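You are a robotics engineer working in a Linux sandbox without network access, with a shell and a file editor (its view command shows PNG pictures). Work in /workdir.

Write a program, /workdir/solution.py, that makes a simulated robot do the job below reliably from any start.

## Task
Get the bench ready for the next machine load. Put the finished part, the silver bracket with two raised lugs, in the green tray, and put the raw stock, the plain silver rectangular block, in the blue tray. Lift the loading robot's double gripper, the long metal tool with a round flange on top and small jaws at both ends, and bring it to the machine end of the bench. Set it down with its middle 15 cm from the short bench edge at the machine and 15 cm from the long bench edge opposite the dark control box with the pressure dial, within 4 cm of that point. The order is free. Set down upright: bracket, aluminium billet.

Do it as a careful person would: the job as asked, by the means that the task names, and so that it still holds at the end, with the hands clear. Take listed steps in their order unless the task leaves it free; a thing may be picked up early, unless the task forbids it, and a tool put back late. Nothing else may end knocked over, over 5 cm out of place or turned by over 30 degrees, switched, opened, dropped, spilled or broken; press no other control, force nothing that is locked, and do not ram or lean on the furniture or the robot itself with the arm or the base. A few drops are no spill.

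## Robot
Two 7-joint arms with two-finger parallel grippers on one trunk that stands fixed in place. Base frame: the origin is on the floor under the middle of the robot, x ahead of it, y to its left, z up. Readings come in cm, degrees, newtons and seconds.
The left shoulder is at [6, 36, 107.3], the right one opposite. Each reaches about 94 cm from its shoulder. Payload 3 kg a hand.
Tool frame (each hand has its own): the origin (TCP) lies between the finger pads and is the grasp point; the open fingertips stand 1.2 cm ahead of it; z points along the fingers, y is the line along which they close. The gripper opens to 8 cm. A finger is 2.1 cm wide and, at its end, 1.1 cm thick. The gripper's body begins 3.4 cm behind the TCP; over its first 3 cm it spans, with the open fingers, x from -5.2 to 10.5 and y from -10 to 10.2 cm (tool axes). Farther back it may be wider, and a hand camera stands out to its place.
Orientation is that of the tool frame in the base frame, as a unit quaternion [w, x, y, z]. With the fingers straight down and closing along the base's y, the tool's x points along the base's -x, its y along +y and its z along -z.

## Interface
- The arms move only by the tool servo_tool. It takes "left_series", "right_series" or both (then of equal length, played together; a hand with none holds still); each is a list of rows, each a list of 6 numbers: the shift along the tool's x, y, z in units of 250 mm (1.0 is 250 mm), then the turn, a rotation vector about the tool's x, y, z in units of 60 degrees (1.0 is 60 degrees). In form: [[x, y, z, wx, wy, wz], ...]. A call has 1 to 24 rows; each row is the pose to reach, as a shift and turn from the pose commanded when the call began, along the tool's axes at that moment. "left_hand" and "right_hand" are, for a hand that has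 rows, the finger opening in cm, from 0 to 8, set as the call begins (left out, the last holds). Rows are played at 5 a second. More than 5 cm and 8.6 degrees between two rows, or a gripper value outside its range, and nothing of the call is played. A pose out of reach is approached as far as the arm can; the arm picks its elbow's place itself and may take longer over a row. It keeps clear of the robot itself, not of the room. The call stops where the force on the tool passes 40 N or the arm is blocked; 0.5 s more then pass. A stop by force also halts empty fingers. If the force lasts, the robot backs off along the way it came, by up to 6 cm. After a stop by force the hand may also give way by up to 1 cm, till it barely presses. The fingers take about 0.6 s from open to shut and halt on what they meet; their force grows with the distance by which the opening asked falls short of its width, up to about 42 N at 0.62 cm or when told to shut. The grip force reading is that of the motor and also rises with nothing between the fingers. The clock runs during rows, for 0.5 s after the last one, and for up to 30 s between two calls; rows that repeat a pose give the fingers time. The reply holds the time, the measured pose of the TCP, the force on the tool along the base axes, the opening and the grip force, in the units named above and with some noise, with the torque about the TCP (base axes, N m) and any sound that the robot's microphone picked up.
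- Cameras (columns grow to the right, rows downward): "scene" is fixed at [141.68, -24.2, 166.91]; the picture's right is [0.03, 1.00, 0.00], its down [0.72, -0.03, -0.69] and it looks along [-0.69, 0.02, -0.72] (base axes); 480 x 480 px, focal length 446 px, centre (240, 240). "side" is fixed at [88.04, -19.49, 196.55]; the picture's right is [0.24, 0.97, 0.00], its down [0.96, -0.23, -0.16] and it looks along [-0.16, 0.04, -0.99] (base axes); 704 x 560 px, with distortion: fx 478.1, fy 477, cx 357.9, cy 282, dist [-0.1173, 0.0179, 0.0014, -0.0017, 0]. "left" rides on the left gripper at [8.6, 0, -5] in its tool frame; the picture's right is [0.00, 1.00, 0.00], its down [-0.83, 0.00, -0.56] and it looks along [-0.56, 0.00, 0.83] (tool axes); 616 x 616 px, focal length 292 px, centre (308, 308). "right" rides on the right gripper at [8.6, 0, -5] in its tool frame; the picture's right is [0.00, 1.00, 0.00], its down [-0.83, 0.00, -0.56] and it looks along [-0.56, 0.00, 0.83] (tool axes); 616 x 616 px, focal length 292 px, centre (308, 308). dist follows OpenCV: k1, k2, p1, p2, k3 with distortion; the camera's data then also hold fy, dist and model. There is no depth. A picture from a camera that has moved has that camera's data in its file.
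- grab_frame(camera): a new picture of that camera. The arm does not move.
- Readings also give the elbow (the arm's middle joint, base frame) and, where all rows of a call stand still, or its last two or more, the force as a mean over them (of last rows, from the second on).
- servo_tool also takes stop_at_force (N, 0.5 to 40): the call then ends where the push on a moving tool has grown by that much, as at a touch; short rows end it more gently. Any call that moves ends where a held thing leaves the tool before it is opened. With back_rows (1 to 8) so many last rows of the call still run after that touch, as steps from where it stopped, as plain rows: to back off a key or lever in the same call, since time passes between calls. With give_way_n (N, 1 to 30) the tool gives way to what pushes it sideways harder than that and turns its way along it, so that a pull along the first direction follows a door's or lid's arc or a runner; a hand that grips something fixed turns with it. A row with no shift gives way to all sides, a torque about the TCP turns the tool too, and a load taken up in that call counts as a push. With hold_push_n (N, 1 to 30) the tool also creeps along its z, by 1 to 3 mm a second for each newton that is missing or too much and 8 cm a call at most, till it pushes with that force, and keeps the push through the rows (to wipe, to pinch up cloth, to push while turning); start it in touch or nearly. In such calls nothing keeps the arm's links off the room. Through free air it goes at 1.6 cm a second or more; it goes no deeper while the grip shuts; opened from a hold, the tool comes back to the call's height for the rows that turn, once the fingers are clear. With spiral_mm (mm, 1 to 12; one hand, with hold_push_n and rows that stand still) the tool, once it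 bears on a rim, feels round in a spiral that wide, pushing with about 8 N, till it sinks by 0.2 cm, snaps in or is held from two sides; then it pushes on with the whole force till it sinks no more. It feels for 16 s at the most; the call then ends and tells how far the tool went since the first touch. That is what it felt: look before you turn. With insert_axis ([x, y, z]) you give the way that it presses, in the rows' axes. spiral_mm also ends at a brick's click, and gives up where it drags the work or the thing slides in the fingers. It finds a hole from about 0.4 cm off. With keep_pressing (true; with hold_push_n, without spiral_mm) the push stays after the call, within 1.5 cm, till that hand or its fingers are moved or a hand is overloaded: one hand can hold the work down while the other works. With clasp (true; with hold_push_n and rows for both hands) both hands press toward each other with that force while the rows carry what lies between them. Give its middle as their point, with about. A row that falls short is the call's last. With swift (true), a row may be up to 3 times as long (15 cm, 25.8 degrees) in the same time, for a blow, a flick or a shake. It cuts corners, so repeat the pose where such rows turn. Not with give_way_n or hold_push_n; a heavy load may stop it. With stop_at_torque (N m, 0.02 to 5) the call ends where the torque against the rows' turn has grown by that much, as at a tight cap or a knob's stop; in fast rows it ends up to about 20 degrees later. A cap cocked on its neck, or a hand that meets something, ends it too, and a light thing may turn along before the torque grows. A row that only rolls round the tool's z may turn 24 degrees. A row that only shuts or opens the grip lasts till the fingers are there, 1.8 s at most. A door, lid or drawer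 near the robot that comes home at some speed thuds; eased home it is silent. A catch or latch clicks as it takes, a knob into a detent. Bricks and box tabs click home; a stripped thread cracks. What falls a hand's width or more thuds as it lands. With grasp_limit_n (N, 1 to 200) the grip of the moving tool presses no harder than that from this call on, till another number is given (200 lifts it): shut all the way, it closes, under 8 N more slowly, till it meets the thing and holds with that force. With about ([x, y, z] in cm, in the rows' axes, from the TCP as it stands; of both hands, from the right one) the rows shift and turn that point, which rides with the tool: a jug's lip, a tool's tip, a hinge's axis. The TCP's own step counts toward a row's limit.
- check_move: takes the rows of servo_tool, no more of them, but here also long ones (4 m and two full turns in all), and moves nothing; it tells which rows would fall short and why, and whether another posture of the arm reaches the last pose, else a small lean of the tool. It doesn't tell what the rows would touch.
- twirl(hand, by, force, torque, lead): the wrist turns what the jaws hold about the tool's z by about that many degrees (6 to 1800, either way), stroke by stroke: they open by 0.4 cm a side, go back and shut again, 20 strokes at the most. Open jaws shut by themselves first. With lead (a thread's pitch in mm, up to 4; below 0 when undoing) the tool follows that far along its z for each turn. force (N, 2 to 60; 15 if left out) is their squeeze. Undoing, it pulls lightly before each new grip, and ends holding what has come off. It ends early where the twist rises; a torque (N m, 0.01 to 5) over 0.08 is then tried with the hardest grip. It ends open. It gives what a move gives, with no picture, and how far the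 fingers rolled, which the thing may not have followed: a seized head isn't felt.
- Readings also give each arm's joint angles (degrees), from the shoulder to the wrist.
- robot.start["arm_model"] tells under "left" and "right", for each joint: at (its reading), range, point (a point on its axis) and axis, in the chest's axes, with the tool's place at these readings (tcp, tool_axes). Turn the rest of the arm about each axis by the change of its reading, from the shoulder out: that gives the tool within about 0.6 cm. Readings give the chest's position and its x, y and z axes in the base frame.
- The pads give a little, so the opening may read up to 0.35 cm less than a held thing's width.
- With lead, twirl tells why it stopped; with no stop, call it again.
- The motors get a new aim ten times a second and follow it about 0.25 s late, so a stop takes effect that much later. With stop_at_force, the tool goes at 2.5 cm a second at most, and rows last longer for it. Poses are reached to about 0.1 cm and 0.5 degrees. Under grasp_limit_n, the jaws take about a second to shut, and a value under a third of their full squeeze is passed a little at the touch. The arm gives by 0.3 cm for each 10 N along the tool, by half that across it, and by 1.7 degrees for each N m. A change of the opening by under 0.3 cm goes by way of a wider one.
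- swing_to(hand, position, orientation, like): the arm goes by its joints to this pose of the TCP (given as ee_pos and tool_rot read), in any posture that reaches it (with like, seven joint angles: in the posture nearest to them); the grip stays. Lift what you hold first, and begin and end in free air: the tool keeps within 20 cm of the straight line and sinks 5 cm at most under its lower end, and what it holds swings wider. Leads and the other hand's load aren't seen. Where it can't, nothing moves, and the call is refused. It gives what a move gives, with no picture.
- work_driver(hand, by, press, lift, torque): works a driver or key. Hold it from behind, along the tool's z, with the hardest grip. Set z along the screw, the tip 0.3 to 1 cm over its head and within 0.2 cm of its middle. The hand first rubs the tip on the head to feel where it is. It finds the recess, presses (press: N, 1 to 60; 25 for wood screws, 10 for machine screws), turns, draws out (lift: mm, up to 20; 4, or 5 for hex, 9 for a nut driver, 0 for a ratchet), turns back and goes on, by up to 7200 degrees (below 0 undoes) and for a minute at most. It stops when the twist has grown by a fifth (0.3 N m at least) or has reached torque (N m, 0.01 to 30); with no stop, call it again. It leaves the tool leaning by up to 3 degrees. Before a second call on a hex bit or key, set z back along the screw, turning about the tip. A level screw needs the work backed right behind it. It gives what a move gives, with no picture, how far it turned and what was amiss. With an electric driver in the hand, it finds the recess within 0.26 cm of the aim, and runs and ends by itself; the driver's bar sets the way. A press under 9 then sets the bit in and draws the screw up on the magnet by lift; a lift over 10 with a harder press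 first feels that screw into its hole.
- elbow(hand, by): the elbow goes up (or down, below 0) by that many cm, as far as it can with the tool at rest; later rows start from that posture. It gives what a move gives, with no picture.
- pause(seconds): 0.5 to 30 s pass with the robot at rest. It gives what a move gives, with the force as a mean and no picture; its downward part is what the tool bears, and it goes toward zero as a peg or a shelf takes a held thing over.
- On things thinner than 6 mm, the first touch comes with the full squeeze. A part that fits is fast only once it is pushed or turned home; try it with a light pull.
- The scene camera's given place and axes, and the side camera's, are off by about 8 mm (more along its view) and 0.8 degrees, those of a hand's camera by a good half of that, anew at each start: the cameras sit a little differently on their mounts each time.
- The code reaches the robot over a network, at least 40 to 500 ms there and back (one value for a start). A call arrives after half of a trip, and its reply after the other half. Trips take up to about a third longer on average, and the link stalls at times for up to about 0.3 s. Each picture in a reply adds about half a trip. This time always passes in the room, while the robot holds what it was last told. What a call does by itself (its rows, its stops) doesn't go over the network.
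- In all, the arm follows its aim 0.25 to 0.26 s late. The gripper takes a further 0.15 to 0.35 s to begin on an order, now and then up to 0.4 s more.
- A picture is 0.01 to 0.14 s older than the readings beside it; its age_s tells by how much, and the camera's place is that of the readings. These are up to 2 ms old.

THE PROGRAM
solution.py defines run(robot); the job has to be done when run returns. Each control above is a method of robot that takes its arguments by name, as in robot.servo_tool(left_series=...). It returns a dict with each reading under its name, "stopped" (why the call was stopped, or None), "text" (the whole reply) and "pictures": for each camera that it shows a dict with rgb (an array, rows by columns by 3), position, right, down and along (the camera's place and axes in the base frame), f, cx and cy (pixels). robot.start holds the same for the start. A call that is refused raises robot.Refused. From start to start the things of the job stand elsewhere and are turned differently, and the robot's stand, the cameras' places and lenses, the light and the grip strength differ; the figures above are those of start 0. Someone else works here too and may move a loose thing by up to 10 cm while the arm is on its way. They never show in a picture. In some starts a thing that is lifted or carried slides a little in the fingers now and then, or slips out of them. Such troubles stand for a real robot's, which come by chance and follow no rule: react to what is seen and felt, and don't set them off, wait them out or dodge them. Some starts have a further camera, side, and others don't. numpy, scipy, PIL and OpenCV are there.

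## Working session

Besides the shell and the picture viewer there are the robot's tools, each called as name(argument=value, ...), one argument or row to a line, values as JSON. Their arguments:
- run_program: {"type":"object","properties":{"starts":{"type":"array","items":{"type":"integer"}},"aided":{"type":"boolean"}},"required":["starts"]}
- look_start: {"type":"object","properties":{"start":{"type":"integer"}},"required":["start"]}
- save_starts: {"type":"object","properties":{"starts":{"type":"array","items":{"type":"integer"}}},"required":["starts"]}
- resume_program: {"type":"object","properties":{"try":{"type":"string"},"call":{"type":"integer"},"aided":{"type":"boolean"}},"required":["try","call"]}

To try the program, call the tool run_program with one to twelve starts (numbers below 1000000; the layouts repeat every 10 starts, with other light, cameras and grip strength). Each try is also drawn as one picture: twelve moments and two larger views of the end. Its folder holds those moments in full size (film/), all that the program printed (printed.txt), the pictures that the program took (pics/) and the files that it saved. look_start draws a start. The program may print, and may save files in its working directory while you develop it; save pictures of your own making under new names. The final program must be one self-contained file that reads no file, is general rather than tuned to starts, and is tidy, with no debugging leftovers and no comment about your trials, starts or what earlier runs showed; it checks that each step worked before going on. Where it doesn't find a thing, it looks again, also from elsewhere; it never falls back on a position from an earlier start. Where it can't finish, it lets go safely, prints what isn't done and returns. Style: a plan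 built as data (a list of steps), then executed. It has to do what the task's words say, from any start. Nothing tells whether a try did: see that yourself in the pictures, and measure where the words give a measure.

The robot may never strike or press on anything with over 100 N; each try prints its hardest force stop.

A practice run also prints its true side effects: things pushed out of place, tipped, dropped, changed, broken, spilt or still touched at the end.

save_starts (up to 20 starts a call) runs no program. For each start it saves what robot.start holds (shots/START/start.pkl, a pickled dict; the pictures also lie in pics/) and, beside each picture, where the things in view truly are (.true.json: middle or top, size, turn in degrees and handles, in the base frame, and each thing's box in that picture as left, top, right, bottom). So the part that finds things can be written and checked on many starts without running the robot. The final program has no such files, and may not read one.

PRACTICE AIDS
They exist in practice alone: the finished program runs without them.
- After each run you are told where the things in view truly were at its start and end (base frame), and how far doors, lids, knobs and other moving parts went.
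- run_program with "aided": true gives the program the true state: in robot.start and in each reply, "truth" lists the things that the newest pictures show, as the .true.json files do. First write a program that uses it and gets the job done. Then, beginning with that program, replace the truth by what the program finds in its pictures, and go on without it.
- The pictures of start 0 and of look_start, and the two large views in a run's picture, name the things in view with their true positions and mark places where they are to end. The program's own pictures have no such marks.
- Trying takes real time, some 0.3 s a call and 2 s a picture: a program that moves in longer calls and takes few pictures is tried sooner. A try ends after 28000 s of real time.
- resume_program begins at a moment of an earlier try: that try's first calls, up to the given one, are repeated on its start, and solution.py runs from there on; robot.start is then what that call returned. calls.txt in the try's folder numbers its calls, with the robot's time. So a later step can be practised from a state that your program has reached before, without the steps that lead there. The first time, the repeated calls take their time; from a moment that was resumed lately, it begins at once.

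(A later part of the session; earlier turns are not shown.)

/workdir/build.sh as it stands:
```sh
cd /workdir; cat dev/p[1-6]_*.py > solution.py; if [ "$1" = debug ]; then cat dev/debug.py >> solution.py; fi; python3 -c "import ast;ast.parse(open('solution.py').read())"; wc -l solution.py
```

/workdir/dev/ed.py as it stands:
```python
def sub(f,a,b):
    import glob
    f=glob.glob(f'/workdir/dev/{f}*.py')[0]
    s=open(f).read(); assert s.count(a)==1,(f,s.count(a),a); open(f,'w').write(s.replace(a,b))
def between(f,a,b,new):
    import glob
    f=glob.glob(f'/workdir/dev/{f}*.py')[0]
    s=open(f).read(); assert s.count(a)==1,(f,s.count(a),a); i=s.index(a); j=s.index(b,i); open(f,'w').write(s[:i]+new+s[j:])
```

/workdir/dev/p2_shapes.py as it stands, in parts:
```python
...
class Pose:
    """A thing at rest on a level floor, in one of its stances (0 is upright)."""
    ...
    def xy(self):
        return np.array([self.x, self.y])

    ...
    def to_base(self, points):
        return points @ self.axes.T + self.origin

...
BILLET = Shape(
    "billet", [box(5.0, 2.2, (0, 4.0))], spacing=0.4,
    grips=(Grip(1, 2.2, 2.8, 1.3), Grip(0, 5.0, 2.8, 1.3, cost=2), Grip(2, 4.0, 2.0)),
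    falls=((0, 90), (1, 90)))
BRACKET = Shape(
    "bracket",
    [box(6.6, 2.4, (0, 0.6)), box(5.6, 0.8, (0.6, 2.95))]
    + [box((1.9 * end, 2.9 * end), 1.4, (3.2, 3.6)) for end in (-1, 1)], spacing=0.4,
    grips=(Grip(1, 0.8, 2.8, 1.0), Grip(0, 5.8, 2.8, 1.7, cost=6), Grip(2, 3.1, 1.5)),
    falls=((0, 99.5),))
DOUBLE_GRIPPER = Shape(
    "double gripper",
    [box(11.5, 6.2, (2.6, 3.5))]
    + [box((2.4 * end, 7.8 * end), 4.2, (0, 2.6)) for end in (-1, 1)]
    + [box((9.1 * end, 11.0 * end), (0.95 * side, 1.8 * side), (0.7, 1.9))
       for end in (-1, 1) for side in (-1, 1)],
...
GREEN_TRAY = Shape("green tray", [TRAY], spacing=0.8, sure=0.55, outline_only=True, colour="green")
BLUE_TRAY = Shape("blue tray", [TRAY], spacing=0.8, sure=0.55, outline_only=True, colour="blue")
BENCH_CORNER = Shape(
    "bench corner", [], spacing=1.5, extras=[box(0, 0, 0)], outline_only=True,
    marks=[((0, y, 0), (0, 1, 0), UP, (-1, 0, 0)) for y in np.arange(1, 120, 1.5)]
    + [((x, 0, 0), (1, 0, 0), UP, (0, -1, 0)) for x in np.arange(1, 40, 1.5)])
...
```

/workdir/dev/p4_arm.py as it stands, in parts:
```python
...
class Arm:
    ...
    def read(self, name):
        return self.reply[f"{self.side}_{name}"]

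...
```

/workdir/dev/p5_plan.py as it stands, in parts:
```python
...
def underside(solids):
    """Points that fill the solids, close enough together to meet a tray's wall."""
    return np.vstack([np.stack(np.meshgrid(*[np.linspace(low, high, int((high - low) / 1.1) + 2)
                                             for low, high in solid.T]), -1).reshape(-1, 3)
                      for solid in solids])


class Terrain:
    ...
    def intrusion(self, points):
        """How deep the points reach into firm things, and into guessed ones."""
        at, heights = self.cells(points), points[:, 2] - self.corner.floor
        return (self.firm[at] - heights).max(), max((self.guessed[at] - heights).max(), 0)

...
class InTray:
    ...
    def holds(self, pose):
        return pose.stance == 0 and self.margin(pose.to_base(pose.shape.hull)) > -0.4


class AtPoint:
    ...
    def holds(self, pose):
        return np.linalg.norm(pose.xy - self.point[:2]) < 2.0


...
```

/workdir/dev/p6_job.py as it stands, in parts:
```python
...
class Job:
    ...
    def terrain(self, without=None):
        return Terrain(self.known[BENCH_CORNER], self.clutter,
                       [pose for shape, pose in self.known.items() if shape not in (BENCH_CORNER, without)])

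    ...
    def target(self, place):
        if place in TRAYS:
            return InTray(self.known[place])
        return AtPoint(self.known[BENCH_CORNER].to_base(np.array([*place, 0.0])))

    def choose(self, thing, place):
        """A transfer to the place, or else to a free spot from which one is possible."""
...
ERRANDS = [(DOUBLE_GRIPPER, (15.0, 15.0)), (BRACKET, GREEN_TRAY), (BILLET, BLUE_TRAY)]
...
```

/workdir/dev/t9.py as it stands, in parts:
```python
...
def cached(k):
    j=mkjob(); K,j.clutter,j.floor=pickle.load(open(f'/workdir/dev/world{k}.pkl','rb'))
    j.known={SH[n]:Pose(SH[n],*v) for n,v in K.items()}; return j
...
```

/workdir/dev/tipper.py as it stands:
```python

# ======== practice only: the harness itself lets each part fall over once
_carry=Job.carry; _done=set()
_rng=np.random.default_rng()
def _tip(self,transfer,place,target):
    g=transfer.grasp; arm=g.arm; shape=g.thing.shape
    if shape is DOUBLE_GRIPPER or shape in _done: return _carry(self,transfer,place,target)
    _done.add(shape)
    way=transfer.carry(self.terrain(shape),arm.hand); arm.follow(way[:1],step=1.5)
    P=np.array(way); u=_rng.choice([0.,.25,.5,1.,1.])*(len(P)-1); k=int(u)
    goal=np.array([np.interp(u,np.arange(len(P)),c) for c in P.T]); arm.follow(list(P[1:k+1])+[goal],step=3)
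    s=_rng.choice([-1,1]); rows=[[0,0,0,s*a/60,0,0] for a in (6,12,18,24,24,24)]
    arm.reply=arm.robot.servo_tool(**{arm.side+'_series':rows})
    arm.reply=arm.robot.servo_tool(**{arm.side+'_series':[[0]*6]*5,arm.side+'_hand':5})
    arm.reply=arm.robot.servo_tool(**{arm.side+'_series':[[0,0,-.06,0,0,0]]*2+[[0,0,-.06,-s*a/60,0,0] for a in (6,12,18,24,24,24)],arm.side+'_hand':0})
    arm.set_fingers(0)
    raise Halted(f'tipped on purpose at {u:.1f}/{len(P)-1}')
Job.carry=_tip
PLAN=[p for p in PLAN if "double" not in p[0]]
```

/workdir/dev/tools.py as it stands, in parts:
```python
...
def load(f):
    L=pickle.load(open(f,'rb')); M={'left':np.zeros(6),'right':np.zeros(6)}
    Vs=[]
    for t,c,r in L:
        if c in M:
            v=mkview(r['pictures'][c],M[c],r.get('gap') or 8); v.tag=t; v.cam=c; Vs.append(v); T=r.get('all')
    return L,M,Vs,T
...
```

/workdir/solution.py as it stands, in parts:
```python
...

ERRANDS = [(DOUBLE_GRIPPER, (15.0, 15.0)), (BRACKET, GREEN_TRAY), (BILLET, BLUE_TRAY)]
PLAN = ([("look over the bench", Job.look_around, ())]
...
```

run_program(
  starts=[43,44,45,46,47,48,49,50,51,52],
  aided=true,
)

```text
start 43: the program ran to its end; ended at 340 s after 108 calls; force stops 0; side effects: none; picture: runs/013_start43/film.png
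truly, at the start (base frame, cm): clamped bracket middle [57.8, 6.4, 86.8], turned 45.0 degrees; out tray top [90.0, -17.0, 85.4], turned 180.0 degrees; aluminium billet middle [75.6, -3.7, 87.0], turned 164.0 degrees; tray top [92.7, -45.6, 85.4], turned 13.0 degrees; double gripper middle [72.2, -24.6, 87.3], turned -86.0 degrees; loading bench top top [89.0, -5.0, 85.0], turned 180.0 degrees; second gripper left jaw middle [73.0, -34.2, 86.3], slid to 0.0 (shut 0.0, open 0.5); first gripper left jaw middle [71.5, -15.1, 86.3], slid to 0.0 (shut 0.0, open 0.5); second gripper right jaw middle [75.9, -34.0, 86.3], slid to 0.0 (shut 0.0, open 0.5); first gripper right jaw middle [74.4, -14.9, 86.3], slid to 0.0 (shut 0.0, open 0.5); chip brush middle [85.5, 6.2, 85.8], turned -90.0 degrees; sponge middle [92.5, 13.0, 86.6]; finished parts tray middle [90.0, -17.0, 86.2], turned 180.0 degrees; blank parts tray middle [92.7, -45.6, 86.2], turned 13.0 degrees
truly, at the end (base frame, cm): clamped bracket middle [89.0, -17.0, 87.2], turned 87.0 degrees; out tray top [90.0, -17.0, 85.4], turned 180.0 degrees; aluminium billet middle [91.0, -43.0, 87.4], turned 179.0 degrees; tray top [92.7, -45.6, 85.4], turned 13.0 degrees; double gripper middle [66.6, -60.9, 87.3], turned -86.0 degrees; loading bench top top [89.0, -5.0, 85.0], turned 180.0 degrees; first gripper left jaw middle [65.8, -51.3, 86.3], slid to 0.0 (shut 0.0, open 0.5); first gripper right jaw middle [68.7, -51.1, 86.3], slid to 0.0 (shut 0.0, open 0.5)
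truly, parts that move: second gripper left jaw slides from 0 (shut) to 5 (open) mm: 0 at the start, 0 to 0 on the way, 0 at the end; first gripper left jaw slides from 0 (shut) to 5 (open) mm: 0 at the start, 0 to 0 on the way, 0 at the end; second gripper right jaw slides from 0 (shut) to 5 (open) mm: 0 at the start, 0 to 0 on the way, 0 at the end; first gripper right jaw slides from 0 (shut) to 5 (open) mm: 0 at the start, 0 to 0 on the way, 0 at the end; gauge lift lever turns from 0 (shut) to 55 (open) degrees: -0 at the start, -0 to -0 on the way, -0 at the end; load tilt button slides from 0 (shut) to 4 (open) mm: -0 at the start, -0 to -0 on the way, -0 at the end; gauge plunger slides from 0 (shut) to 25 (open) mm: -0 at the start, -0 to -0 on the way, -0 at the end; air valve turns from 0 (shut) to 90 (open) degrees: 90 at the start, 90 to 90 on the way, 90 at the end
bracket: it is not where it was; looking again

start 44: the program ran to its end; ended at 323 s after 107 calls; force stops 0; side effects: none; picture: runs/013_start44/film.png
truly, at the start (base frame, cm): clamped bracket middle [62.7, 4.2, 86.8], turned 8.0 degrees; out tray top [86.3, -26.4, 85.4], turned -103.0 degrees; aluminium billet middle [68.4, -23.1, 87.0], turned -17.0 degrees; tray top [87.2, -54.4, 85.4], turned 91.0 degrees; double gripper middle [57.5, -18.2, 87.3], turned -105.0 degrees; loading bench top top [84.0, -5.0, 85.0], turned -180.0 degrees; first gripper left jaw middle [60.0, -9.0, 86.3], slid to 0.0 (shut 0.0, open 0.5); first gripper right jaw middle [62.8, -9.7, 86.3], slid to 0.0 (shut 0.0, open 0.5); second gripper left jaw middle [55.0, -27.5, 86.3], slid to 0.0 (shut 0.0, open 0.5); second gripper right jaw middle [57.8, -28.2, 86.3], slid to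 0.0 (shut 0.0, open 0.5); chip brush middle [80.5, 6.2, 85.8], turned -90.0 degrees
truly, at the end (base frame, cm): clamped bracket middle [83.1, -26.7, 87.2], turned 10.0 degrees; out tray top [86.3, -26.4, 85.4], turned -103.0 degrees; aluminium billet middle [85.2, -54.7, 87.4], turned -17.0 degrees; tray top [87.3, -54.4, 85.4], turned 92.0 degrees; double gripper middle [61.6, -60.4, 87.3], turned -105.0 degrees; loading bench top top [84.0, -5.0, 85.0], turned -180.0 degrees; first gripper left jaw middle [64.1, -51.2, 86.3], slid to 0.0 (shut 0.0, open 0.5); first gripper right jaw middle [66.9, -51.9, 86.3], slid to 0.0 (shut 0.0, open 0.5); second gripper left jaw middle [59.0, -69.6, 86.3], slid to 0.0 (shut 0.0, open 0.5)
truly, parts that move: first gripper left jaw slides from 0 (shut) to 5 (open) mm: 0 at the start, 0 to 0 on the way, 0 at the end; first gripper right jaw slides from 0 (shut) to 5 (open) mm: 0 at the start, 0 to 0 on the way, 0 at the end; second gripper left jaw slides from 0 (shut) to 5 (open) mm: 0 at the start, 0 to 0 on the way, 0 at the end; second gripper right jaw slides from 0 (shut) to 5 (open) mm: 0 at the start, 0 to 0 on the way, 0 at the end; gauge lift lever turns from 0 (shut) to 55 (open) degrees: -0 at the start, -0 to -0 on the way, -0 at the end; gauge plunger slides from 0 (shut) to 25 (open) mm: -0 at the start, -0 to -0 on the way, -0 at the end; air valve turns from 0 (shut) to 90 (open) degrees: 90 at the start, 90 to 90 on the way, 90 at the end; load tilt button slides from 0 (shut) to 4 (open) mm: -0 at the start, -0 to -0 on the way, -0 at the end
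bracket: it is not where it was; looking again

start 45: the program ran to its end; ended at 344 s after 112 calls; force stops 0; side effects: none; picture: runs/013_start45/film.png
truly, at the start (base frame, cm): clamped bracket middle [54.5, 17.0, 86.8], turned 139.0 degrees; out tray top [85.0, -22.0, 85.4], turned 180.0 degrees; aluminium billet middle [51.4, -12.8, 87.0], turned -50.0 degrees; tray top [88.8, -46.3, 85.4], turned -165.0 degrees; double gripper middle [60.8, -31.6, 87.3], turned -38.0 degrees; loading bench top top [84.0, -10.0, 85.0], turned -180.0 degrees; first gripper left jaw middle [53.3, -25.7, 86.3], slid to 0.0 (shut 0.0, open 0.5); first gripper right jaw middle [55.1, -23.4, 86.3], slid to 0.0 (shut 0.0, open 0.5); second gripper left jaw middle [68.3, -37.6, 86.3], slid to 0.0 (shut 0.0, open 0.5); second gripper right jaw middle [70.1, -35.3, 86.3], slid to 0.0 (shut 0.0, open 0.5); chip brush middle [80.5, 1.2, 85.8], turned -90.0 degrees
truly, at the end (base frame, cm): clamped bracket middle [85.0, -22.1, 87.2], turned 130.0 degrees; out tray top [85.0, -22.0, 85.4], turned 180.0 degrees; aluminium billet middle [86.1, -44.0, 87.4], turned -49.0 degrees; tray top [88.9, -46.3, 85.4], turned -165.0 degrees; double gripper middle [64.2, -66.5, 87.3], turned 52.0 degrees; loading bench top top [84.0, -10.0, 85.0], turned -180.0 degrees; second gripper right jaw middle [67.8, -57.2, 86.3], slid to 0.0 (shut 0.0, open 0.5); first gripper right jaw middle [56.0, -72.3, 86.3], slid to 0.0 (shut 0.0, open 0.5); second gripper left jaw middle [70.1, -59.0, 86.3], slid to 0.0 (shut 0.0, open 0.5)
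truly, parts that move: first gripper left jaw slides from 0 (shut) to 5 (open) mm: 0 at the start, 0 to 0 on the way, 0 at the end; first gripper right jaw slides from 0 (shut) to 5 (open) mm: 0 at the start, 0 to 0 on the way, 0 at the end; second gripper left jaw slides from 0 (shut) to 5 (open) mm: 0 at the start, 0 to 0 on the way, 0 at the end; second gripper right jaw slides from 0 (shut) to 5 (open) mm: 0 at the start, 0 to 0 on the way, 0 at the end; gauge lift lever turns from 0 (shut) to 55 (open) degrees: -0 at the start, -0 to -0 on the way, -0 at the end; spray bottle trigger turns from 0 (shut) to 20 (open) degrees: -0 at the start, -0 to -0 on the way, -0 at the end; air valve turns from 0 (shut) to 90 (open) degrees: 90 at the start, 90 to 90 on the way, 90 at the end; load tilt button slides from 0 (shut) to 4 (open) mm: -0 at the start, -0 to -0 on the way, -0 at the end
bracket: it is not where it was; looking again

start 46: the program ran to its end; ended at 367 s after 117 calls; force stops 0; side effects: none; picture: runs/013_start46/film.png
truly, at the start (base frame, cm): clamped bracket middle [58.5, 28.6, 86.8], turned -68.0 degrees; out tray top [93.2, -17.4, 85.4], turned 107.0 degrees; aluminium billet middle [66.3, 23.0, 87.0], turned -5.0 degrees; tray top [87.2, -49.7, 85.4], turned -121.0 degrees; double gripper middle [65.6, -8.2, 87.3], turned -123.0 degrees; loading bench top top [84.0, 0.0, 85.0], turned -180.0 degrees; first gripper left jaw middle [70.7, -0.1, 86.3], slid to 0.0 (shut 0.0, open 0.5); first gripper right jaw middle [73.2, -1.7, 86.3], slid to 0.0 (shut 0.0, open 0.5); chip brush middle [80.5, 11.2, 85.8], turned -90.0 degrees; second gripper right jaw middle [62.9, -17.9, 86.3], slid to 0.0 (shut 0.0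, open 0.5); second gripper left jaw middle [60.4, -16.3, 86.3], slid to 0.0 (shut 0.0, open 0.5); sponge middle [87.5, 18.0, 86.6]; blank parts tray middle [87.2, -49.7, 86.2], turned -121.0 degrees
truly, at the end (base frame, cm): clamped bracket middle [91.2, -17.9, 87.2], turned -68.0 degrees; out tray top [93.2, -17.4, 85.4], turned 107.0 degrees; aluminium billet middle [86.1, -48.9, 87.4], turned -5.0 degrees; tray top [87.2, -49.7, 85.4], turned -121.0 degrees; double gripper middle [61.7, -54.7, 87.3], turned -122.0 degrees; loading bench top top [84.0, 0.0, 85.0], turned -180.0 degrees; second gripper left jaw middle [56.6, -62.8, 86.3], slid to 0.0 (shut 0.0, open 0.5); first gripper left jaw middle [66.8, -46.7, 86.3], slid to 0.0 (shut 0.0, open 0.5); second gripper right jaw middle [59.0, -64.4, 86.3], slid to 0.0 (shut 0.0, open 0.5); first gripper right jaw middle [69.3, -48.2, 86.3], slid to 0.0 (shut 0.0, open 0.5)
truly, parts that move: first gripper left jaw slides from 0 (shut) to 5 (open) mm: 0 at the start, 0 to 0 on the way, 0 at the end; first gripper right jaw slides from 0 (shut) to 5 (open) mm: 0 at the start, 0 to 0 on the way, 0 at the end; second gripper right jaw slides from 0 (shut) to 5 (open) mm: 0 at the start, 0 to 0 on the way, 0 at the end; second gripper left jaw slides from 0 (shut) to 5 (open) mm: 0 at the start, 0 to 0 on the way, 0 at the end; gauge lift lever turns from 0 (shut) to 55 (open) degrees: -0 at the start, -0 to -0 on the way, -0 at the end; gauge plunger slides from 0 (shut) to 25 (open) mm: -0 at the start, -0 to -0 on the way, -0 at the end; air valve turns from 0 (shut) to 90 (open) degrees: 90 at the start, 90 to 90 on the way, 90 at the end; load tilt button slides from 0 (shut) to 4 (open) mm: -0 at the start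, -0 to -0 on the way, -0 at the end
billet: it is not where it was; looking again

start 47: the program ran to its end; ended at 412 s after 144 calls; force stops 0; side effects: none; picture: runs/013_start47/film.png
truly, at the start (base frame, cm): clamped bracket middle [52.7, 3.3, 86.8], turned 74.0 degrees; out tray top [85.0, -17.0, 85.4], turned 180.0 degrees; aluminium billet middle [66.2, 7.9, 87.0], turned -7.0 degrees; tray top [96.0, -40.9, 85.4], turned 174.0 degrees; double gripper middle [59.8, -19.4, 87.3], turned -24.0 degrees; loading bench top top [84.0, -5.0, 85.0], turned 180.0 degrees; first gripper left jaw middle [51.0, -15.5, 86.3], slid to 0.0 (shut 0.0, open 0.5); first gripper right jaw middle [52.2, -12.8, 86.3], slid to 0.0 (shut 0.0, open 0.5); chip brush middle [80.5, 6.2, 85.8], turned -90.0 degrees; second gripper left jaw middle [68.6, -23.2, 86.3], slid to 0.0 (shut 0.0, open 0.5); sponge middle [87.5, 13.0, 86.6]; second gripper right jaw middle [69.7, -20.6, 86.3], slid to 0.0 (shut 0.0, open 0.5); cleaning cloth middle [85.3, 30.2, 85.1]
truly, at the end (base frame, cm): clamped bracket middle [85.0, -17.0, 87.2], turned 73.0 degrees; out tray top [85.0, -17.0, 85.4], turned 180.0 degrees; aluminium billet middle [94.3, -41.7, 87.4], turned -2.0 degrees; tray top [96.0, -40.9, 85.4], turned 174.0 degrees; double gripper middle [62.4, -62.0, 87.3], turned -24.0 degrees; loading bench top top [84.0, -5.0, 85.0], turned 180.0 degrees; first gripper right jaw middle [54.9, -55.4, 86.3], slid to 0.0 (shut 0.0, open 0.5); first gripper left jaw middle [53.7, -58.1, 86.3], slid to 0.0 (shut 0.0, open 0.5)
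truly, parts that move: first gripper left jaw slides from 0 (shut) to 5 (open) mm: 0 at the start, 0 to 0 on the way, 0 at the end; first gripper right jaw slides from 0 (shut) to 5 (open) mm: 0 at the start, 0 to 0 on the way, 0 at the end; second gripper left jaw slides from 0 (shut) to 5 (open) mm: 0 at the start, 0 to 0 on the way, 0 at the end; second gripper right jaw slides from 0 (shut) to 5 (open) mm: 0 at the start, 0 to 0 on the way, 0 at the end; gauge lift lever turns from 0 (shut) to 55 (open) degrees: -0 at the start, -0 to -0 on the way, -0 at the end; gauge plunger slides from 0 (shut) to 25 (open) mm: -0 at the start, -0 to -0 on the way, -0 at the end; air valve turns from 0 (shut) to 90 (open) degrees: 90 at the start, 90 to 90 on the way, 90 at the end; load tilt button slides from 0 (shut) to 4 (open) mm: -0 at the start, -0 to -0 on the way, -0 at the end
double gripper: stopped in row 18 (right hand): the held thing left th | double gripper: stopped in row 7 (right hand): the held thing left the | billet: it is not where it was; looking again

start 48: the program ran to its end; ended at 442 s after 161 calls; force stops 0; side effects: none; picture: runs/013_start48/film.png
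truly, at the start (base frame, cm): clamped bracket middle [61.9, 32.8, 86.8], turned 2.0 degrees; out tray top [80.6, -21.0, 85.4], turned -11.0 degrees; aluminium billet middle [52.6, 17.8, 87.0], turned -168.0 degrees; tray top [99.1, -51.9, 85.4], turned 10.0 degrees; double gripper middle [57.4, -0.5, 87.3], turned -149.0 degrees; loading bench top top [84.0, 0.0, 85.0], turned -180.0 degrees; first gripper left jaw middle [65.6, 4.5, 86.3], slid to 0.0 (shut 0.0, open 0.5); first gripper right jaw middle [67.1, 2.0, 86.3], slid to 0.0 (shut 0.0, open 0.5); second gripper left jaw middle [49.1, -5.4, 86.3], slid to 0.0 (shut 0.0, open 0.5); second gripper right jaw middle [50.6, -7.9, 86.3], slid to 0.0 (shut 0.0, open 0.5); chip brush middle [80.5, 11.2, 85.8], turned -90.0 degrees; sponge middle [87.5, 18.0, 86.6]; finished parts tray middle [80.6, -21.0, 86.2], turned -11.0 degrees
truly, at the end (base frame, cm): clamped bracket middle [80.7, -21.1, 87.2], turned 2.0 degrees; out tray top [80.6, -21.0, 85.4], turned -11.0 degrees; aluminium billet middle [94.6, -48.8, 87.4], turned 177.0 degrees; tray top [99.1, -51.9, 85.4], turned 10.0 degrees; double gripper middle [62.3, -54.3, 87.3], turned -143.0 degrees; loading bench top top [84.0, 0.0, 85.0], turned -180.0 degrees; second gripper left jaw middle [54.7, -60.1, 86.3], slid to 0.0 (shut 0.0, open 0.5); second gripper right jaw middle [56.5, -62.5, 86.3], slid to 0.0 (shut 0.0, open 0.5); first gripper left jaw middle [69.9, -48.5, 86.3], slid to 0.0 (shut 0.0, open 0.5); first gripper right jaw middle [71.7, -50.8, 86.3], slid to 0.0 (shut 0.0, open 0.5)
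truly, parts that move: first gripper left jaw slides from 0 (shut) to 5 (open) mm: 0 at the start, 0 to 0 on the way, 0 at the end; first gripper right jaw slides from 0 (shut) to 5 (open) mm: 0 at the start, 0 to 0 on the way, 0 at the end; second gripper left jaw slides from 0 (shut) to 5 (open) mm: 0 at the start, 0 to 0 on the way, 0 at the end; second gripper right jaw slides from 0 (shut) to 5 (open) mm: 0 at the start, 0 to 0 on the way, 0 at the end; gauge lift lever turns from 0 (shut) to 55 (open) degrees: -0 at the start, -0 to -0 on the way, -0 at the end; air valve turns from 0 (shut) to 90 (open) degrees: 90 at the start, 90 to 90 on the way, 90 at the end; load tilt button slides from 0 (shut) to 4 (open) mm: -0 at the start, -0 to -0 on the way, -0 at the end; level button slides from 0 (shut) to 4 (open) mm: -0 at the start, -0 to -0 on the way, -0 at the end
double gripper: stopped in row 9 (right hand): the held thing left the | double gripper: stopped in row 19 (right hand): the held thing left th

start 49: the program ran to its end; ended at 294 s after 99 calls; force stops 0; side effects: none; picture: runs/013_start49/film.png
truly, at the start (base frame, cm): clamped bracket middle [63.1, 25.4, 86.8], turned -169.0 degrees; out tray top [85.0, -12.0, 85.4], turned 180.0 degrees; aluminium billet middle [70.9, -16.5, 87.0], turned 98.0 degrees; tray top [95.8, -51.2, 85.4], turned -56.0 degrees; double gripper middle [63.3, -30.3, 87.3], turned -133.0 degrees; loading bench top top [84.0, 0.0, 85.0], turned -180.0 degrees; second gripper left jaw middle [56.9, -37.4, 86.3], slid to 0.0 (shut 0.0, open 0.5); second gripper right jaw middle [59.0, -39.3, 86.3], slid to 0.0 (shut 0.0, open 0.5); chip brush middle [80.5, 11.2, 85.8], turned -90.0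 degrees; first gripper left jaw middle [69.8, -23.3, 86.3], slid to 0.0 (shut 0.0, open 0.5); first gripper right jaw middle [71.9, -25.2, 86.3], slid to 0.0 (shut 0.0, open 0.5); sponge middle [87.5, 18.0, 86.6]
truly, at the end (base frame, cm): clamped bracket middle [82.9, -14.0, 87.2], turned 176.0 degrees; out tray top [85.0, -12.0, 85.4], turned 180.0 degrees; aluminium billet middle [92.2, -51.1, 87.4], turned 174.0 degrees; tray top [95.8, -51.2, 85.4], turned -56.0 degrees; double gripper middle [61.9, -54.6, 87.3], turned -133.0 degrees; loading bench top top [84.0, 0.0, 85.0], turned -180.0 degrees; second gripper left jaw middle [55.4, -61.7, 86.3], slid to 0.0 (shut 0.0, open 0.5); second gripper right jaw middle [57.6, -63.7, 86.3], slid to 0.0 (shut 0.0, open 0.5); first gripper left jaw middle [68.4, -47.6, 86.3], slid to 0.0 (shut 0.0, open 0.5); first gripper right jaw middle [70.5, -49.5, 86.3], slid to 0.0 (shut 0.0, open 0.5)
truly, parts that move: second gripper left jaw slides from 0 (shut) to 5 (open) mm: 0 at the start, 0 to 0 on the way, 0 at the end; second gripper right jaw slides from 0 (shut) to 5 (open) mm: 0 at the start, 0 to 0 on the way, 0 at the end; first gripper left jaw slides from 0 (shut) to 5 (open) mm: 0 at the start, 0 to 0 on the way, 0 at the end; first gripper right jaw slides from 0 (shut) to 5 (open) mm: 0 at the start, 0 to 0 on the way, 0 at the end; gauge lift lever turns from 0 (shut) to 55 (open) degrees: -0 at the start, -0 to -0 on the way, -0 at the end; gauge plunger slides from 0 (shut) to 25 (open) mm: -0 at the start, -0 to -0 on the way, -0 at the end; air valve turns from 0 (shut) to 90 (open) degrees: 90 at the start, 90 to 90 on the way, 90 at the end; load tilt button slides from 0 (shut) to 4 (open) mm: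 -0 at the start, -0 to -0 on the way, -0 at the end

start 50: the program ran to its end; ended at 477 s after 151 calls; force stops 0; side effects: none; picture: runs/013_start50/film.png
truly, at the start (base frame, cm): clamped bracket middle [62.6, 8.9, 86.8], turned -99.0 degrees; out tray top [79.7, -15.4, 85.4], turned -87.0 degrees; aluminium billet middle [68.7, 15.9, 87.0], turned 56.0 degrees; tray top [91.4, -53.8, 85.4], turned -110.0 degrees; double gripper middle [59.0, -28.5, 87.3], turned -109.0 degrees; loading bench top top [84.0, -5.0, 85.0], turned -180.0 degrees; second gripper left jaw middle [55.9, -37.6, 86.3], slid to 0.0 (shut 0.0, open 0.5); second gripper right jaw middle [58.6, -38.5, 86.3], slid to 0.0 (shut 0.0, open 0.5); first gripper left jaw middle [62.2, -19.5, 86.3], slid to 0.0 (shut 0.0, open 0.5); first gripper right jaw middle [64.9, -20.4, 86.3], slid to 0.0 (shut 0.0, open 0.5)
truly, at the end (base frame, cm): clamped bracket middle [79.7, -15.4, 87.2], turned -100.0 degrees; out tray top [79.7, -15.4, 85.4], turned -87.0 degrees; aluminium billet middle [88.7, -52.6, 87.4], turned -2.0 degrees; tray top [91.4, -53.8, 85.4], turned -111.0 degrees; double gripper middle [61.7, -60.4, 87.3], turned -109.0 degrees; loading bench top top [84.0, -5.0, 85.0], turned -180.0 degrees; first gripper left jaw middle [64.9, -51.4, 86.3], slid to 0.0 (shut 0.0, open 0.5); first gripper right jaw middle [67.6, -52.3, 86.3], slid to 0.0 (shut 0.0, open 0.5); second gripper left jaw middle [58.5, -69.4, 86.3], slid to 0.0 (shut 0.0, open 0.5); second gripper right jaw middle [61.2, -70.4, 86.3], slid to 0.0 (shut 0.0, open 0.5)
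truly, parts that move: second gripper left jaw slides from 0 (shut) to 5 (open) mm: 0 at the start, 0 to 0 on the way, 0 at the end; second gripper right jaw slides from 0 (shut) to 5 (open) mm: 0 at the start, 0 to 0 on the way, 0 at the end; first gripper left jaw slides from 0 (shut) to 5 (open) mm: 0 at the start, 0 to 0 on the way, 0 at the end; first gripper right jaw slides from 0 (shut) to 5 (open) mm: 0 at the start, 0 to 0 on the way, 0 at the end; gauge lift lever turns from 0 (shut) to 55 (open) degrees: -0 at the start, -0 to -0 on the way, -0 at the end; gauge plunger slides from 0 (shut) to 25 (open) mm: -0 at the start, -0 to -0 on the way, -0 at the end; air valve turns from 0 (shut) to 90 (open) degrees: 90 at the start, 90 to 90 on the way, 90 at the end; load tilt button slides from 0 (shut) to 4 (open) mm: -0 at the start, -0 to -0 on the way, -0 at the end
bracket: stopped in row 7 (right hand): the held thing left the tool;  | billet: stopped in row 1 (right hand): the held thing left the tool; t

start 51: the program ran to its end; ended at 361 s after 109 calls; force stops 0; side effects: none; picture: runs/013_start51/film.png
truly, at the start (base frame, cm): clamped bracket middle [66.6, 18.1, 86.8], turned 84.0 degrees; out tray top [85.0, -12.0, 85.4], turned 180.0 degrees; aluminium billet middle [58.1, -2.7, 87.0], turned -46.0 degrees; tray top [84.7, -52.2, 85.4], turned 164.0 degrees; double gripper middle [64.3, -17.7, 87.3], turned -84.0 degrees; loading bench top top [84.0, 0.0, 85.0], turned 180.0 degrees; first gripper left jaw middle [63.2, -8.2, 86.3], slid to 0.0 (shut 0.0, open 0.5); first gripper right jaw middle [66.1, -7.8, 86.3], slid to 0.0 (shut 0.0, open 0.5); chip brush middle [80.5, 11.2, 85.8], turned -90.0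 degrees; second gripper left jaw middle [65.3, -27.2, 86.3], slid to 0.0 (shut 0.0, open 0.5); second gripper right jaw middle [68.2, -26.9, 86.3], slid to 0.0 (shut 0.0, open 0.5); finished parts tray middle [85.0, -12.0, 86.2], turned 180.0 degrees; sponge middle [87.5, 18.0, 86.6]
truly, at the end (base frame, cm): clamped bracket middle [84.1, -12.1, 87.2], turned 85.0 degrees; out tray top [85.0, -12.0, 85.4], turned 180.0 degrees; aluminium billet middle [84.4, -52.4, 87.4], turned -45.0 degrees; tray top [84.7, -52.2, 85.4], turned 165.0 degrees; double gripper middle [61.5, -56.0, 87.3], turned -84.0 degrees; loading bench top top [84.0, 0.0, 85.0], turned 180.0 degrees; first gripper left jaw middle [60.4, -46.5, 86.3], slid to 0.0 (shut 0.0, open 0.5); first gripper right jaw middle [63.3, -46.1, 86.3], slid to 0.0 (shut 0.0, open 0.5); second gripper left jaw middle [62.6, -65.5, 86.3], slid to 0.0 (shut 0.0, open 0.5); second gripper right jaw middle [65.5, -65.2, 86.3], slid to 0.0 (shut 0.0, open 0.5)
truly, parts that move: first gripper left jaw slides from 0 (shut) to 5 (open) mm: 0 at the start, 0 to 0 on the way, 0 at the end; first gripper right jaw slides from 0 (shut) to 5 (open) mm: 0 at the start, 0 to 0 on the way, 0 at the end; second gripper left jaw slides from 0 (shut) to 5 (open) mm: 0 at the start, 0 to 0 on the way, 0 at the end; second gripper right jaw slides from 0 (shut) to 5 (open) mm: 0 at the start, 0 to 0 on the way, 0 at the end; gauge lift lever turns from 0 (shut) to 55 (open) degrees: -0 at the start, -0 to -0 on the way, -0 at the end; gauge plunger slides from 0 (shut) to 25 (open) mm: -0 at the start, -0 to -0 on the way, -0 at the end; air valve turns from 0 (shut) to 90 (open) degrees: 90 at the start, 90 to 90 on the way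, 90 at the end; load tilt button slides from 0 (shut) to 4 (open) mm: -0 at the start, -0 to -0 on the way, -0 at the end
bracket: it is not where it was; looking again

start 52: the program ran to its end; ended at 343 s after 105 calls; force stops 0; side effects: none; picture: runs/013_start52/film.png
truly, at the start (base frame, cm): clamped bracket middle [73.5, 0.0, 86.8], turned -134.0 degrees; out tray top [82.4, -17.1, 85.4], turned 102.0 degrees; aluminium billet middle [53.3, -7.7, 87.0], turned -9.0 degrees; tray top [91.9, -48.3, 85.4], turned -129.0 degrees; double gripper middle [56.2, -40.2, 87.3], turned -117.0 degrees; loading bench top top [84.0, -5.0, 85.0], turned -180.0 degrees; second gripper left jaw middle [51.9, -48.8, 86.3], slid to 0.0 (shut 0.0, open 0.5); second gripper right jaw middle [54.5, -50.1, 86.3], slid to 0.0 (shut 0.0, open 0.5); first gripper left jaw middle [60.5, -31.7, 86.3], slid to 0.0 (shut 0.0, open 0.5); first gripper right jaw middle [63.1, -33.0, 86.3], slid to 0.0 (shut 0.0, open 0.5); chip brush middle [80.5, 6.2, 85.8], turned -90.0 degrees; finished parts tray middle [82.4, -17.1, 86.2], turned 102.0 degrees
truly, at the end (base frame, cm): clamped bracket middle [81.4, -17.2, 87.2], turned -133.0 degrees; out tray top [82.4, -17.1, 85.4], turned 102.0 degrees; aluminium billet middle [89.4, -46.2, 87.4], turned -23.0 degrees; tray top [91.9, -48.3, 85.4], turned -129.0 degrees; double gripper middle [61.7, -60.0, 87.3], turned -117.0 degrees; loading bench top top [84.0, -5.0, 85.0], turned -180.0 degrees; first gripper left jaw middle [66.0, -51.4, 86.3], slid to 0.0 (shut 0.0, open 0.5); first gripper right jaw middle [68.6, -52.7, 86.3], slid to 0.0 (shut 0.0, open 0.5); second gripper left jaw middle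 [57.5, -68.5, 86.3], slid to 0.0 (shut 0.0, open 0.5); second gripper right jaw middle [60.1, -69.9, 86.3], slid to 0.0 (shut 0.0, open 0.5)
truly, parts that move: second gripper left jaw slides from 0 (shut) to 5 (open) mm: 0 at the start, 0 to 0 on the way, 0 at the end; second gripper right jaw slides from 0 (shut) to 5 (open) mm: 0 at the start, 0 to 0 on the way, 0 at the end; first gripper left jaw slides from 0 (shut) to 5 (open) mm: 0 at the start, 0 to 0 on the way, 0 at the end; first gripper right jaw slides from 0 (shut) to 5 (open) mm: 0 at the start, 0 to 0 on the way, 0 at the end; gauge lift lever turns from 0 (shut) to 55 (open) degrees: -0 at the start, -0 to -0 on the way, -0 at the end; spray bottle trigger turns from 0 (shut) to 20 (open) degrees: -0 at the start, -0 to -0 on the way, -0 at the end; gauge plunger slides from 0 (shut) to 25 (open) mm: -0 at the start, -0 to -0 on the way, -0 at the end; air valve turns from 0 (shut) to 90 (open) degrees: 90 at the start, 90 to 90 on the way, 90 at the end
bracket: it is not where it was; looking again
```

```bash
cd /workdir; cat > /tmp/c.py <<'E'
import pickle,sys
for s in sys.argv[1:]:
    L=pickle.load(open(f'/workdir/runs/{s}/log.pkl','rb')); last=None
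    for n,c,r in L:
        t=r['all'].get('tray')
        k=t and (t['top'],t['yaw'])
        if k!=last: print(s,n,k)
        last=k
E
python3 /tmp/c.py 013_start44 013_start45 013_start50 013_start51; cut -c1-170 runs/013_start51/debug.txt | tail -22; grep -h "elbow y" runs/013*/debug.txt | tr '\n' ' '
```

```text
013_start44 4 ([87.2, -54.4, 85.4], 91.0)
013_start44 94 ([87.3, -54.4, 85.4], 92.0)
013_start45 4 ([88.8, -46.3, 85.4], -165.0)
013_start45 99 ([88.9, -46.3, 85.4], -165.0)
013_start50 3 ([91.4, -53.8, 85.4], -110.0)
013_start50 133 ([91.4, -53.8, 85.4], -111.0)
013_start51 4 ([84.7, -52.2, 85.4], 164.0)
013_start51 96 ([84.7, -52.2, 85.4], 165.0)
      truth clamped bracket [84.1, -12.1, 87.2] yaw 85.0 tilt 0
  [77] recognise 1v 3t 2s bracket (84.0,-12.1) yaw -5 st 0 sc 0.59 err 0.12 -0.1 [(1, 0.27), (1, 0.24), (0, 0.24)]
done: bring the bracket to its place
  [78] choose 5s right w 2.2 open 5.2 pick [ 58.   -2.8  87.7 -45.7 -12. ] put [ 84.5 -52.4  88.1 -45.7 -12. ] cost 0.9 InTray
  [80] still? billet (58.0,-2.7) yaw 134 st 0 sc 0.71 err 0.07 0.1
  [82] still? billet (58.1,-2.7) yaw 134 st 0 sc 0.61 err 0.05 0.2
    [85] t=255.7 right [58.11, -2.79, 87.73] gap 2.18 F [-0.5, 1.5, 3.0] 
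      truth aluminium billet [84.5, -52.4, 92.4] yaw -46.0 tilt 0
  [89] tray update blue tray (84.6,-52.1) yaw 163 st 0 sc 0.59 err 0.15 -1.3
    [91] t=279.7 right [84.54, -52.41, 88.16] gap 2.17 F [0.2, 0.0, -0.1] stopped in row 16 (right hand): touch
      truth aluminium billet [84.4, -52.4, 87.4] yaw -45.0 tilt 0
  [96] tray update blue tray (84.7,-52.3) yaw 164 st 0 sc 0.69 err 0.12 -1.3
  [96] recognise 1v 6t 1s billet (84.3,-52.4) yaw 135 st 0 sc 0.77 err 0.07 -0.2 [(2, 0.65), (2, 0.41), (0, 0.38)]
done: bring the billet to its place
  [100] recognise 2v 23t 10s double gripper (62.9,-55.9) yaw 96 st 0 sc 0.65 err 1.38 0.5 [(0, 0.26), (0, 0.18), (0, 0.15)]
done: see the double gripper at its place
  [104] recognise 2v 19t 10s bracket (84.1,-12.1) yaw -5 st 0 sc 0.71 err 0.06 -0.2 [(1, 0.32), (0, 0.32), (1, 0.23)]
done: see the bracket at its place
  [108] recognise 2v 19t 9s billet (84.4,-52.5) yaw 135 st 0 sc 0.74 err 0.07 -0.3 [(2, 0.46), (1, 0.36), (1, 0.33)]
done: see the billet at its place
done: take the hands clear
elbow y min -43.02
elbow y min -45.67 elbow y min -44.38 elbow y min -49.91 elbow y min -44.92 elbow y min -44.75 elbow y min -47.47 elbow y min -46.71 elbow y min -48.15 elbow y min -43.02 elbow y min -43.15 
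```

```bash
cd /workdir; cut -c1-170 runs/013_start48/debug.txt | sed -n 5,40p;  cut -c1-170 runs/013_start50/debug.txt | grep -A3 "left the tool;"
```

```text
done: look over the bench
  [28] choose 0s right w 6.2 open 8 pick [58.1 -1.7 88.4 31.   0. ] put [ 63.  -55.6  88.4  31.    0. ] cost 0.2 AtPoint
  [30] still? double gripper (58.0,-1.7) yaw 31 st 0 sc 0.55 err 1.34 -0.1
  [32] still? double gripper (58.0,-1.7) yaw 31 st 0 sc 0.40 err 1.34 -0.1
    [35] t=96.9 right [57.91, -1.7, 88.34] gap 6.18 F [0.2, -0.7, -0.7] 
    [37] t=101.5 right [58.81, -11.0, 93.38] gap 0.01 F [0.5, -0.9, -1.3] stopped in row 9 (right hand): the held thing left the tool
double gripper: stopped in row 9 (right hand): the held thing left the tool; the commanded pose is now the measured one; looking again
      truth double gripper [56.8, -1.7, 87.3] yaw -142.0 tilt 0
  [43] recognise 2v 16t 8s double gripper (57.6,-2.8) yaw 38 st 0 sc 0.64 err 1.34 -0.5 [(0, 0.2), (0, 0.21), (0, 0.14)]
  [44] choose 0s right w 6.2 open 8 pick [57.6 -2.8 88.4 37.5  0. ] put [ 63.  -55.6  88.4  37.5   0. ] cost 0.2 AtPoint
  [46] still? double gripper (57.6,-2.8) yaw 38 st 0 sc 0.57 err 1.31 -0.1
  [48] still? double gripper (57.6,-2.8) yaw 38 st 0 sc 0.40 err 1.33 -0.1
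    [51] t=135.0 right [57.67, -2.78, 88.38] gap 6.19 F [1.2, 1.2, 0.3] 
    [54] t=146.3 right [62.75, -52.34, 93.49] gap 0.0 F [-0.3, -0.5, -0.7] stopped in row 19 (right hand): the held thing left the tool
double gripper: stopped in row 19 (right hand): the held thing left the tool; the commanded pose is now the measured one; looking again
      truth double gripper [61.3, -44.8, 87.3] yaw -142.0 tilt 0
  [61] recognise 2v 16t 7s double gripper (62.1,-45.9) yaw 38 st 0 sc 0.62 err 1.34 -0.4 [(0, 0.23), (0, 0.19), (0, 0.13)]
  [62] choose 0s right w 6.2 open 8 pick [ 62.1 -45.9  88.4  37.6   0. ] put [ 63.  -55.6  88.4  37.6   0. ] cost 0.2 AtPoint
  [64] still? double gripper (62.1,-45.9) yaw 38 st 0 sc 0.54 err 1.35 -0.1
  [66] still? double gripper (62.1,-45.9) yaw 38 st 0 sc 0.42 err 1.35 -0.2
    [69] t=179.7 right [62.14, -45.82, 88.27] gap 6.16 F [2.3, 0.9, 0.1] 
    [73] t=190.8 right [63.17, -55.48, 88.28] gap 6.16 F [1.2, 0.2, -6.6] stopped in row 17 (right hand): touch
      truth double gripper [62.3, -54.3, 87.3] yaw -143.0 tilt 0
  [78] recognise 1v 4t 2s double gripper (63.1,-55.4) yaw 37 st 0 sc 0.53 err 1.42 0.3 [(0, 0.19), (0, 0.16), (0, 0.14)]
done: bring the double gripper to its place
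    [80] check: left hand would fall short: row 12 (row 12: the arm is stretched; short by 10.0 cm and 263.0 degrees; another posture of the arm reaches the last pose
    [81] check: left hand would fall short: row 14, 15, 16 (row 14: joint 5, 6 at its end (1 is at the shoulder); short by 4.8 cm and 1.0 degrees; another posture of 
    [82] check: left hand would fall short: row 12, 13, 14, 15, 16 (row 12: joint 7 at its end (1 is at the shoulder); short by 0.3 cm and 9.0 degrees; another postur
    [83] check: left hand would fall short: row 14 (row 14: the arm is stretched; short by 6.8 cm and 292.0 degrees; another posture of the arm reaches the last pose)
    [84] check: left hand would fall short: row 14 (row 14: the arm is stretched; short by 6.7 cm and 296.0 degrees; another posture of the arm reaches the last pose)
    [85] check: left hand would fall short: row 12, 13, 14, 15, 16 (row 12: joint 7 at its end (1 is at the shoulder); short by 0.4 cm and 7.0 degrees; another postur
    [86] check: left hand would fall short: row 14, 15, 16 (row 14: the arm is stretched; short by 5.1 cm and 258.0 degrees; another posture of the arm reaches the la
  [87] choose 8s left w 0.8 open 3.8 pick [ 61.8  32.8  87.2 -88.4   0. ] put [ 60.    6.   87.2 -88.4   0. ] cost 3.3 OnFreeBench
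  [89] still? bracket (61.9,32.7) yaw 92 st 0 sc 0.66 err 0.10 -0.4
  [91] still? bracket (61.8,32.8) yaw 92 st 0 sc 0.63 err 0.07 -0.4
    [94] t=229.8 left [61.88, 32.78, 87.18] gap 0.7 F [0.3, -0.5, 0.0] 
bracket: stopped in row 7 (right hand): the held thing left the tool; the commanded pose is now the measured one; looking again
  [58] recognise 2v 17t 14s bracket (62.7,9.2) yaw 171 st 0 sc 0.73 err 0.14 -0.3 [(1, 0.29), (0, 0.28), (0, 0.28)]
  [59] choose 4s right w 0.8 open 3.8 pick [62.7  9.2 87.2 -9.3  0. ] put [ 79.8 -15.3  87.6  -9.3   0. ] cost 0.2 InTray
  [61] still? bracket (62.7,9.2) yaw 171 st 0 sc 0.62 err 0.17 -0.3
--
billet: stopped in row 1 (right hand): the held thing left the tool; the commanded pose is now the measured one; looking again
      truth aluminium billet [68.0, 16.5, 86.1] yaw 87.0 tilt 90
  [92] recognise 2v 11t 6s billet (68.0,16.5) yaw 88 st 1 sc 0.67 err 0.05 0.6 [(1, 0.34), (1, 0.35), (0, 0.26)]
  [95] choose 4s right w 5.0 open 8.0 pick [ 67.3  16.6  86.9  -2.4 -25. ] put [ 60.5   5.7  88.  -32.4  54. ] cost 10.1 OnFreeBench
```

```bash
cd /workdir; export OMP_NUM_THREADS=1 OPENBLAS_NUM_THREADS=1; cat > dev/t11.py <<'E'
__name__='x'
exec(open('/workdir/dev/t9.py').read())
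rng=np.random.default_rng(int(sys.argv[1]))
R_={GREEN_TRAY:((-6,11),(-24,-8)),BLUE_TRAY:((-1,15),(-55,-34)),DOUBLE_GRIPPER:((-30,-12),(-40,5)),BILLET:((-34,-8),(-25,30)),BRACKET:((-34,-8),(-5,38))}
for it in range(int(sys.argv[2])):
    k=rng.integers(10); j=cached(k); c=j.known[BENCH_CORNER]; mid=c.xy+(36,71); j.known={BENCH_CORNER:c}
    for shape,rs in R_.items():
        T=j.terrain()
        for _ in range(300):
            th=Pose(shape,*(mid+[rng.uniform(*r) for r in rs]),rng.uniform(0,360),j.floor)
            f,g=T.intrusion(th.to_base(underside(shape.solids)*1.1))
            if f<.1 and g<.1: break
        j.known[shape]=th
    s=f'{k} G{j.known[GREEN_TRAY].xy.round()} B{j.known[BLUE_TRAY].xy.round()}'; t0=time.time(); bad=False; worst=0
    for rnd in range(2):
      for shape,place in ERRANDS:
        th=j.known[shape]
        if j.target(place).holds(th): continue
        s+=f' | {shape.name[:3]} ({th.x:.0f},{th.y:.0f}) {th.yaw:.0f}:'
        for n in range(4):
            j.known[shape]=th
            if j.target(place).holds(th): break
            tr,tg=j.choose(th,place)
            if not tr: s+=' NONE'; bad=True; break
            th=tr.result; s+=f' {tr.grasp.arm.side[0]}>({th.x:.0f},{th.y:.0f})c{tr.cost:.0f}'; worst=max(worst,tr.cost)
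        else: s+=' LOOP'; bad=True
    if bad or worst>14: print(it,s,f'{time.time()-t0:.0f}s',flush=True)
print('end')
E
timeout 570 python3 dev/t11.py 1 70
```

```text
0 4 G[ 83. -22.] B[ 89. -48.] | dou (56,-26) 73: r>(63,-61)c0 | bra (63,33) 346: l>(77,-19)c20 | bil (57,12) 101: r>(87,-45)c2 4s
3 1 G[ 82. -22.] B[ 89. -46.] | dou (61,-35) 73: r>(63,-56)c0 | bra (65,37) 279: l>(77,-20)c18 | bil (57,-7) 113: r>(86,-45)c2 5s
23 3 G[ 84. -19.] B[ 90. -47.] | dou (63,-4) 350: r>(68,-61)c0 | bra (72,30) 16: l>(78,-17)c19 | bil (74,18) 98: r>(90,-46)c6 1s
end
```

```bash
cd /workdir; python3 - <<'E'
import sys; sys.path.insert(0,'dev')
from ed import *
sub('p6','(BRACKET, GREEN_TRAY), (BILLET, BLUE_TRAY)]','(BILLET, BLUE_TRAY), (BRACKET, GREEN_TRAY)]')
E
sed -i 's/_rng.choice(\[0.,.25,.5,1.,1.\])/_rng.choice([.5,.7,.8,.9,1.,1.])/' dev/tipper.py; sh build.sh debug; cat dev/tipper.py >> solution.py
```

```text
1408 solution.py
```

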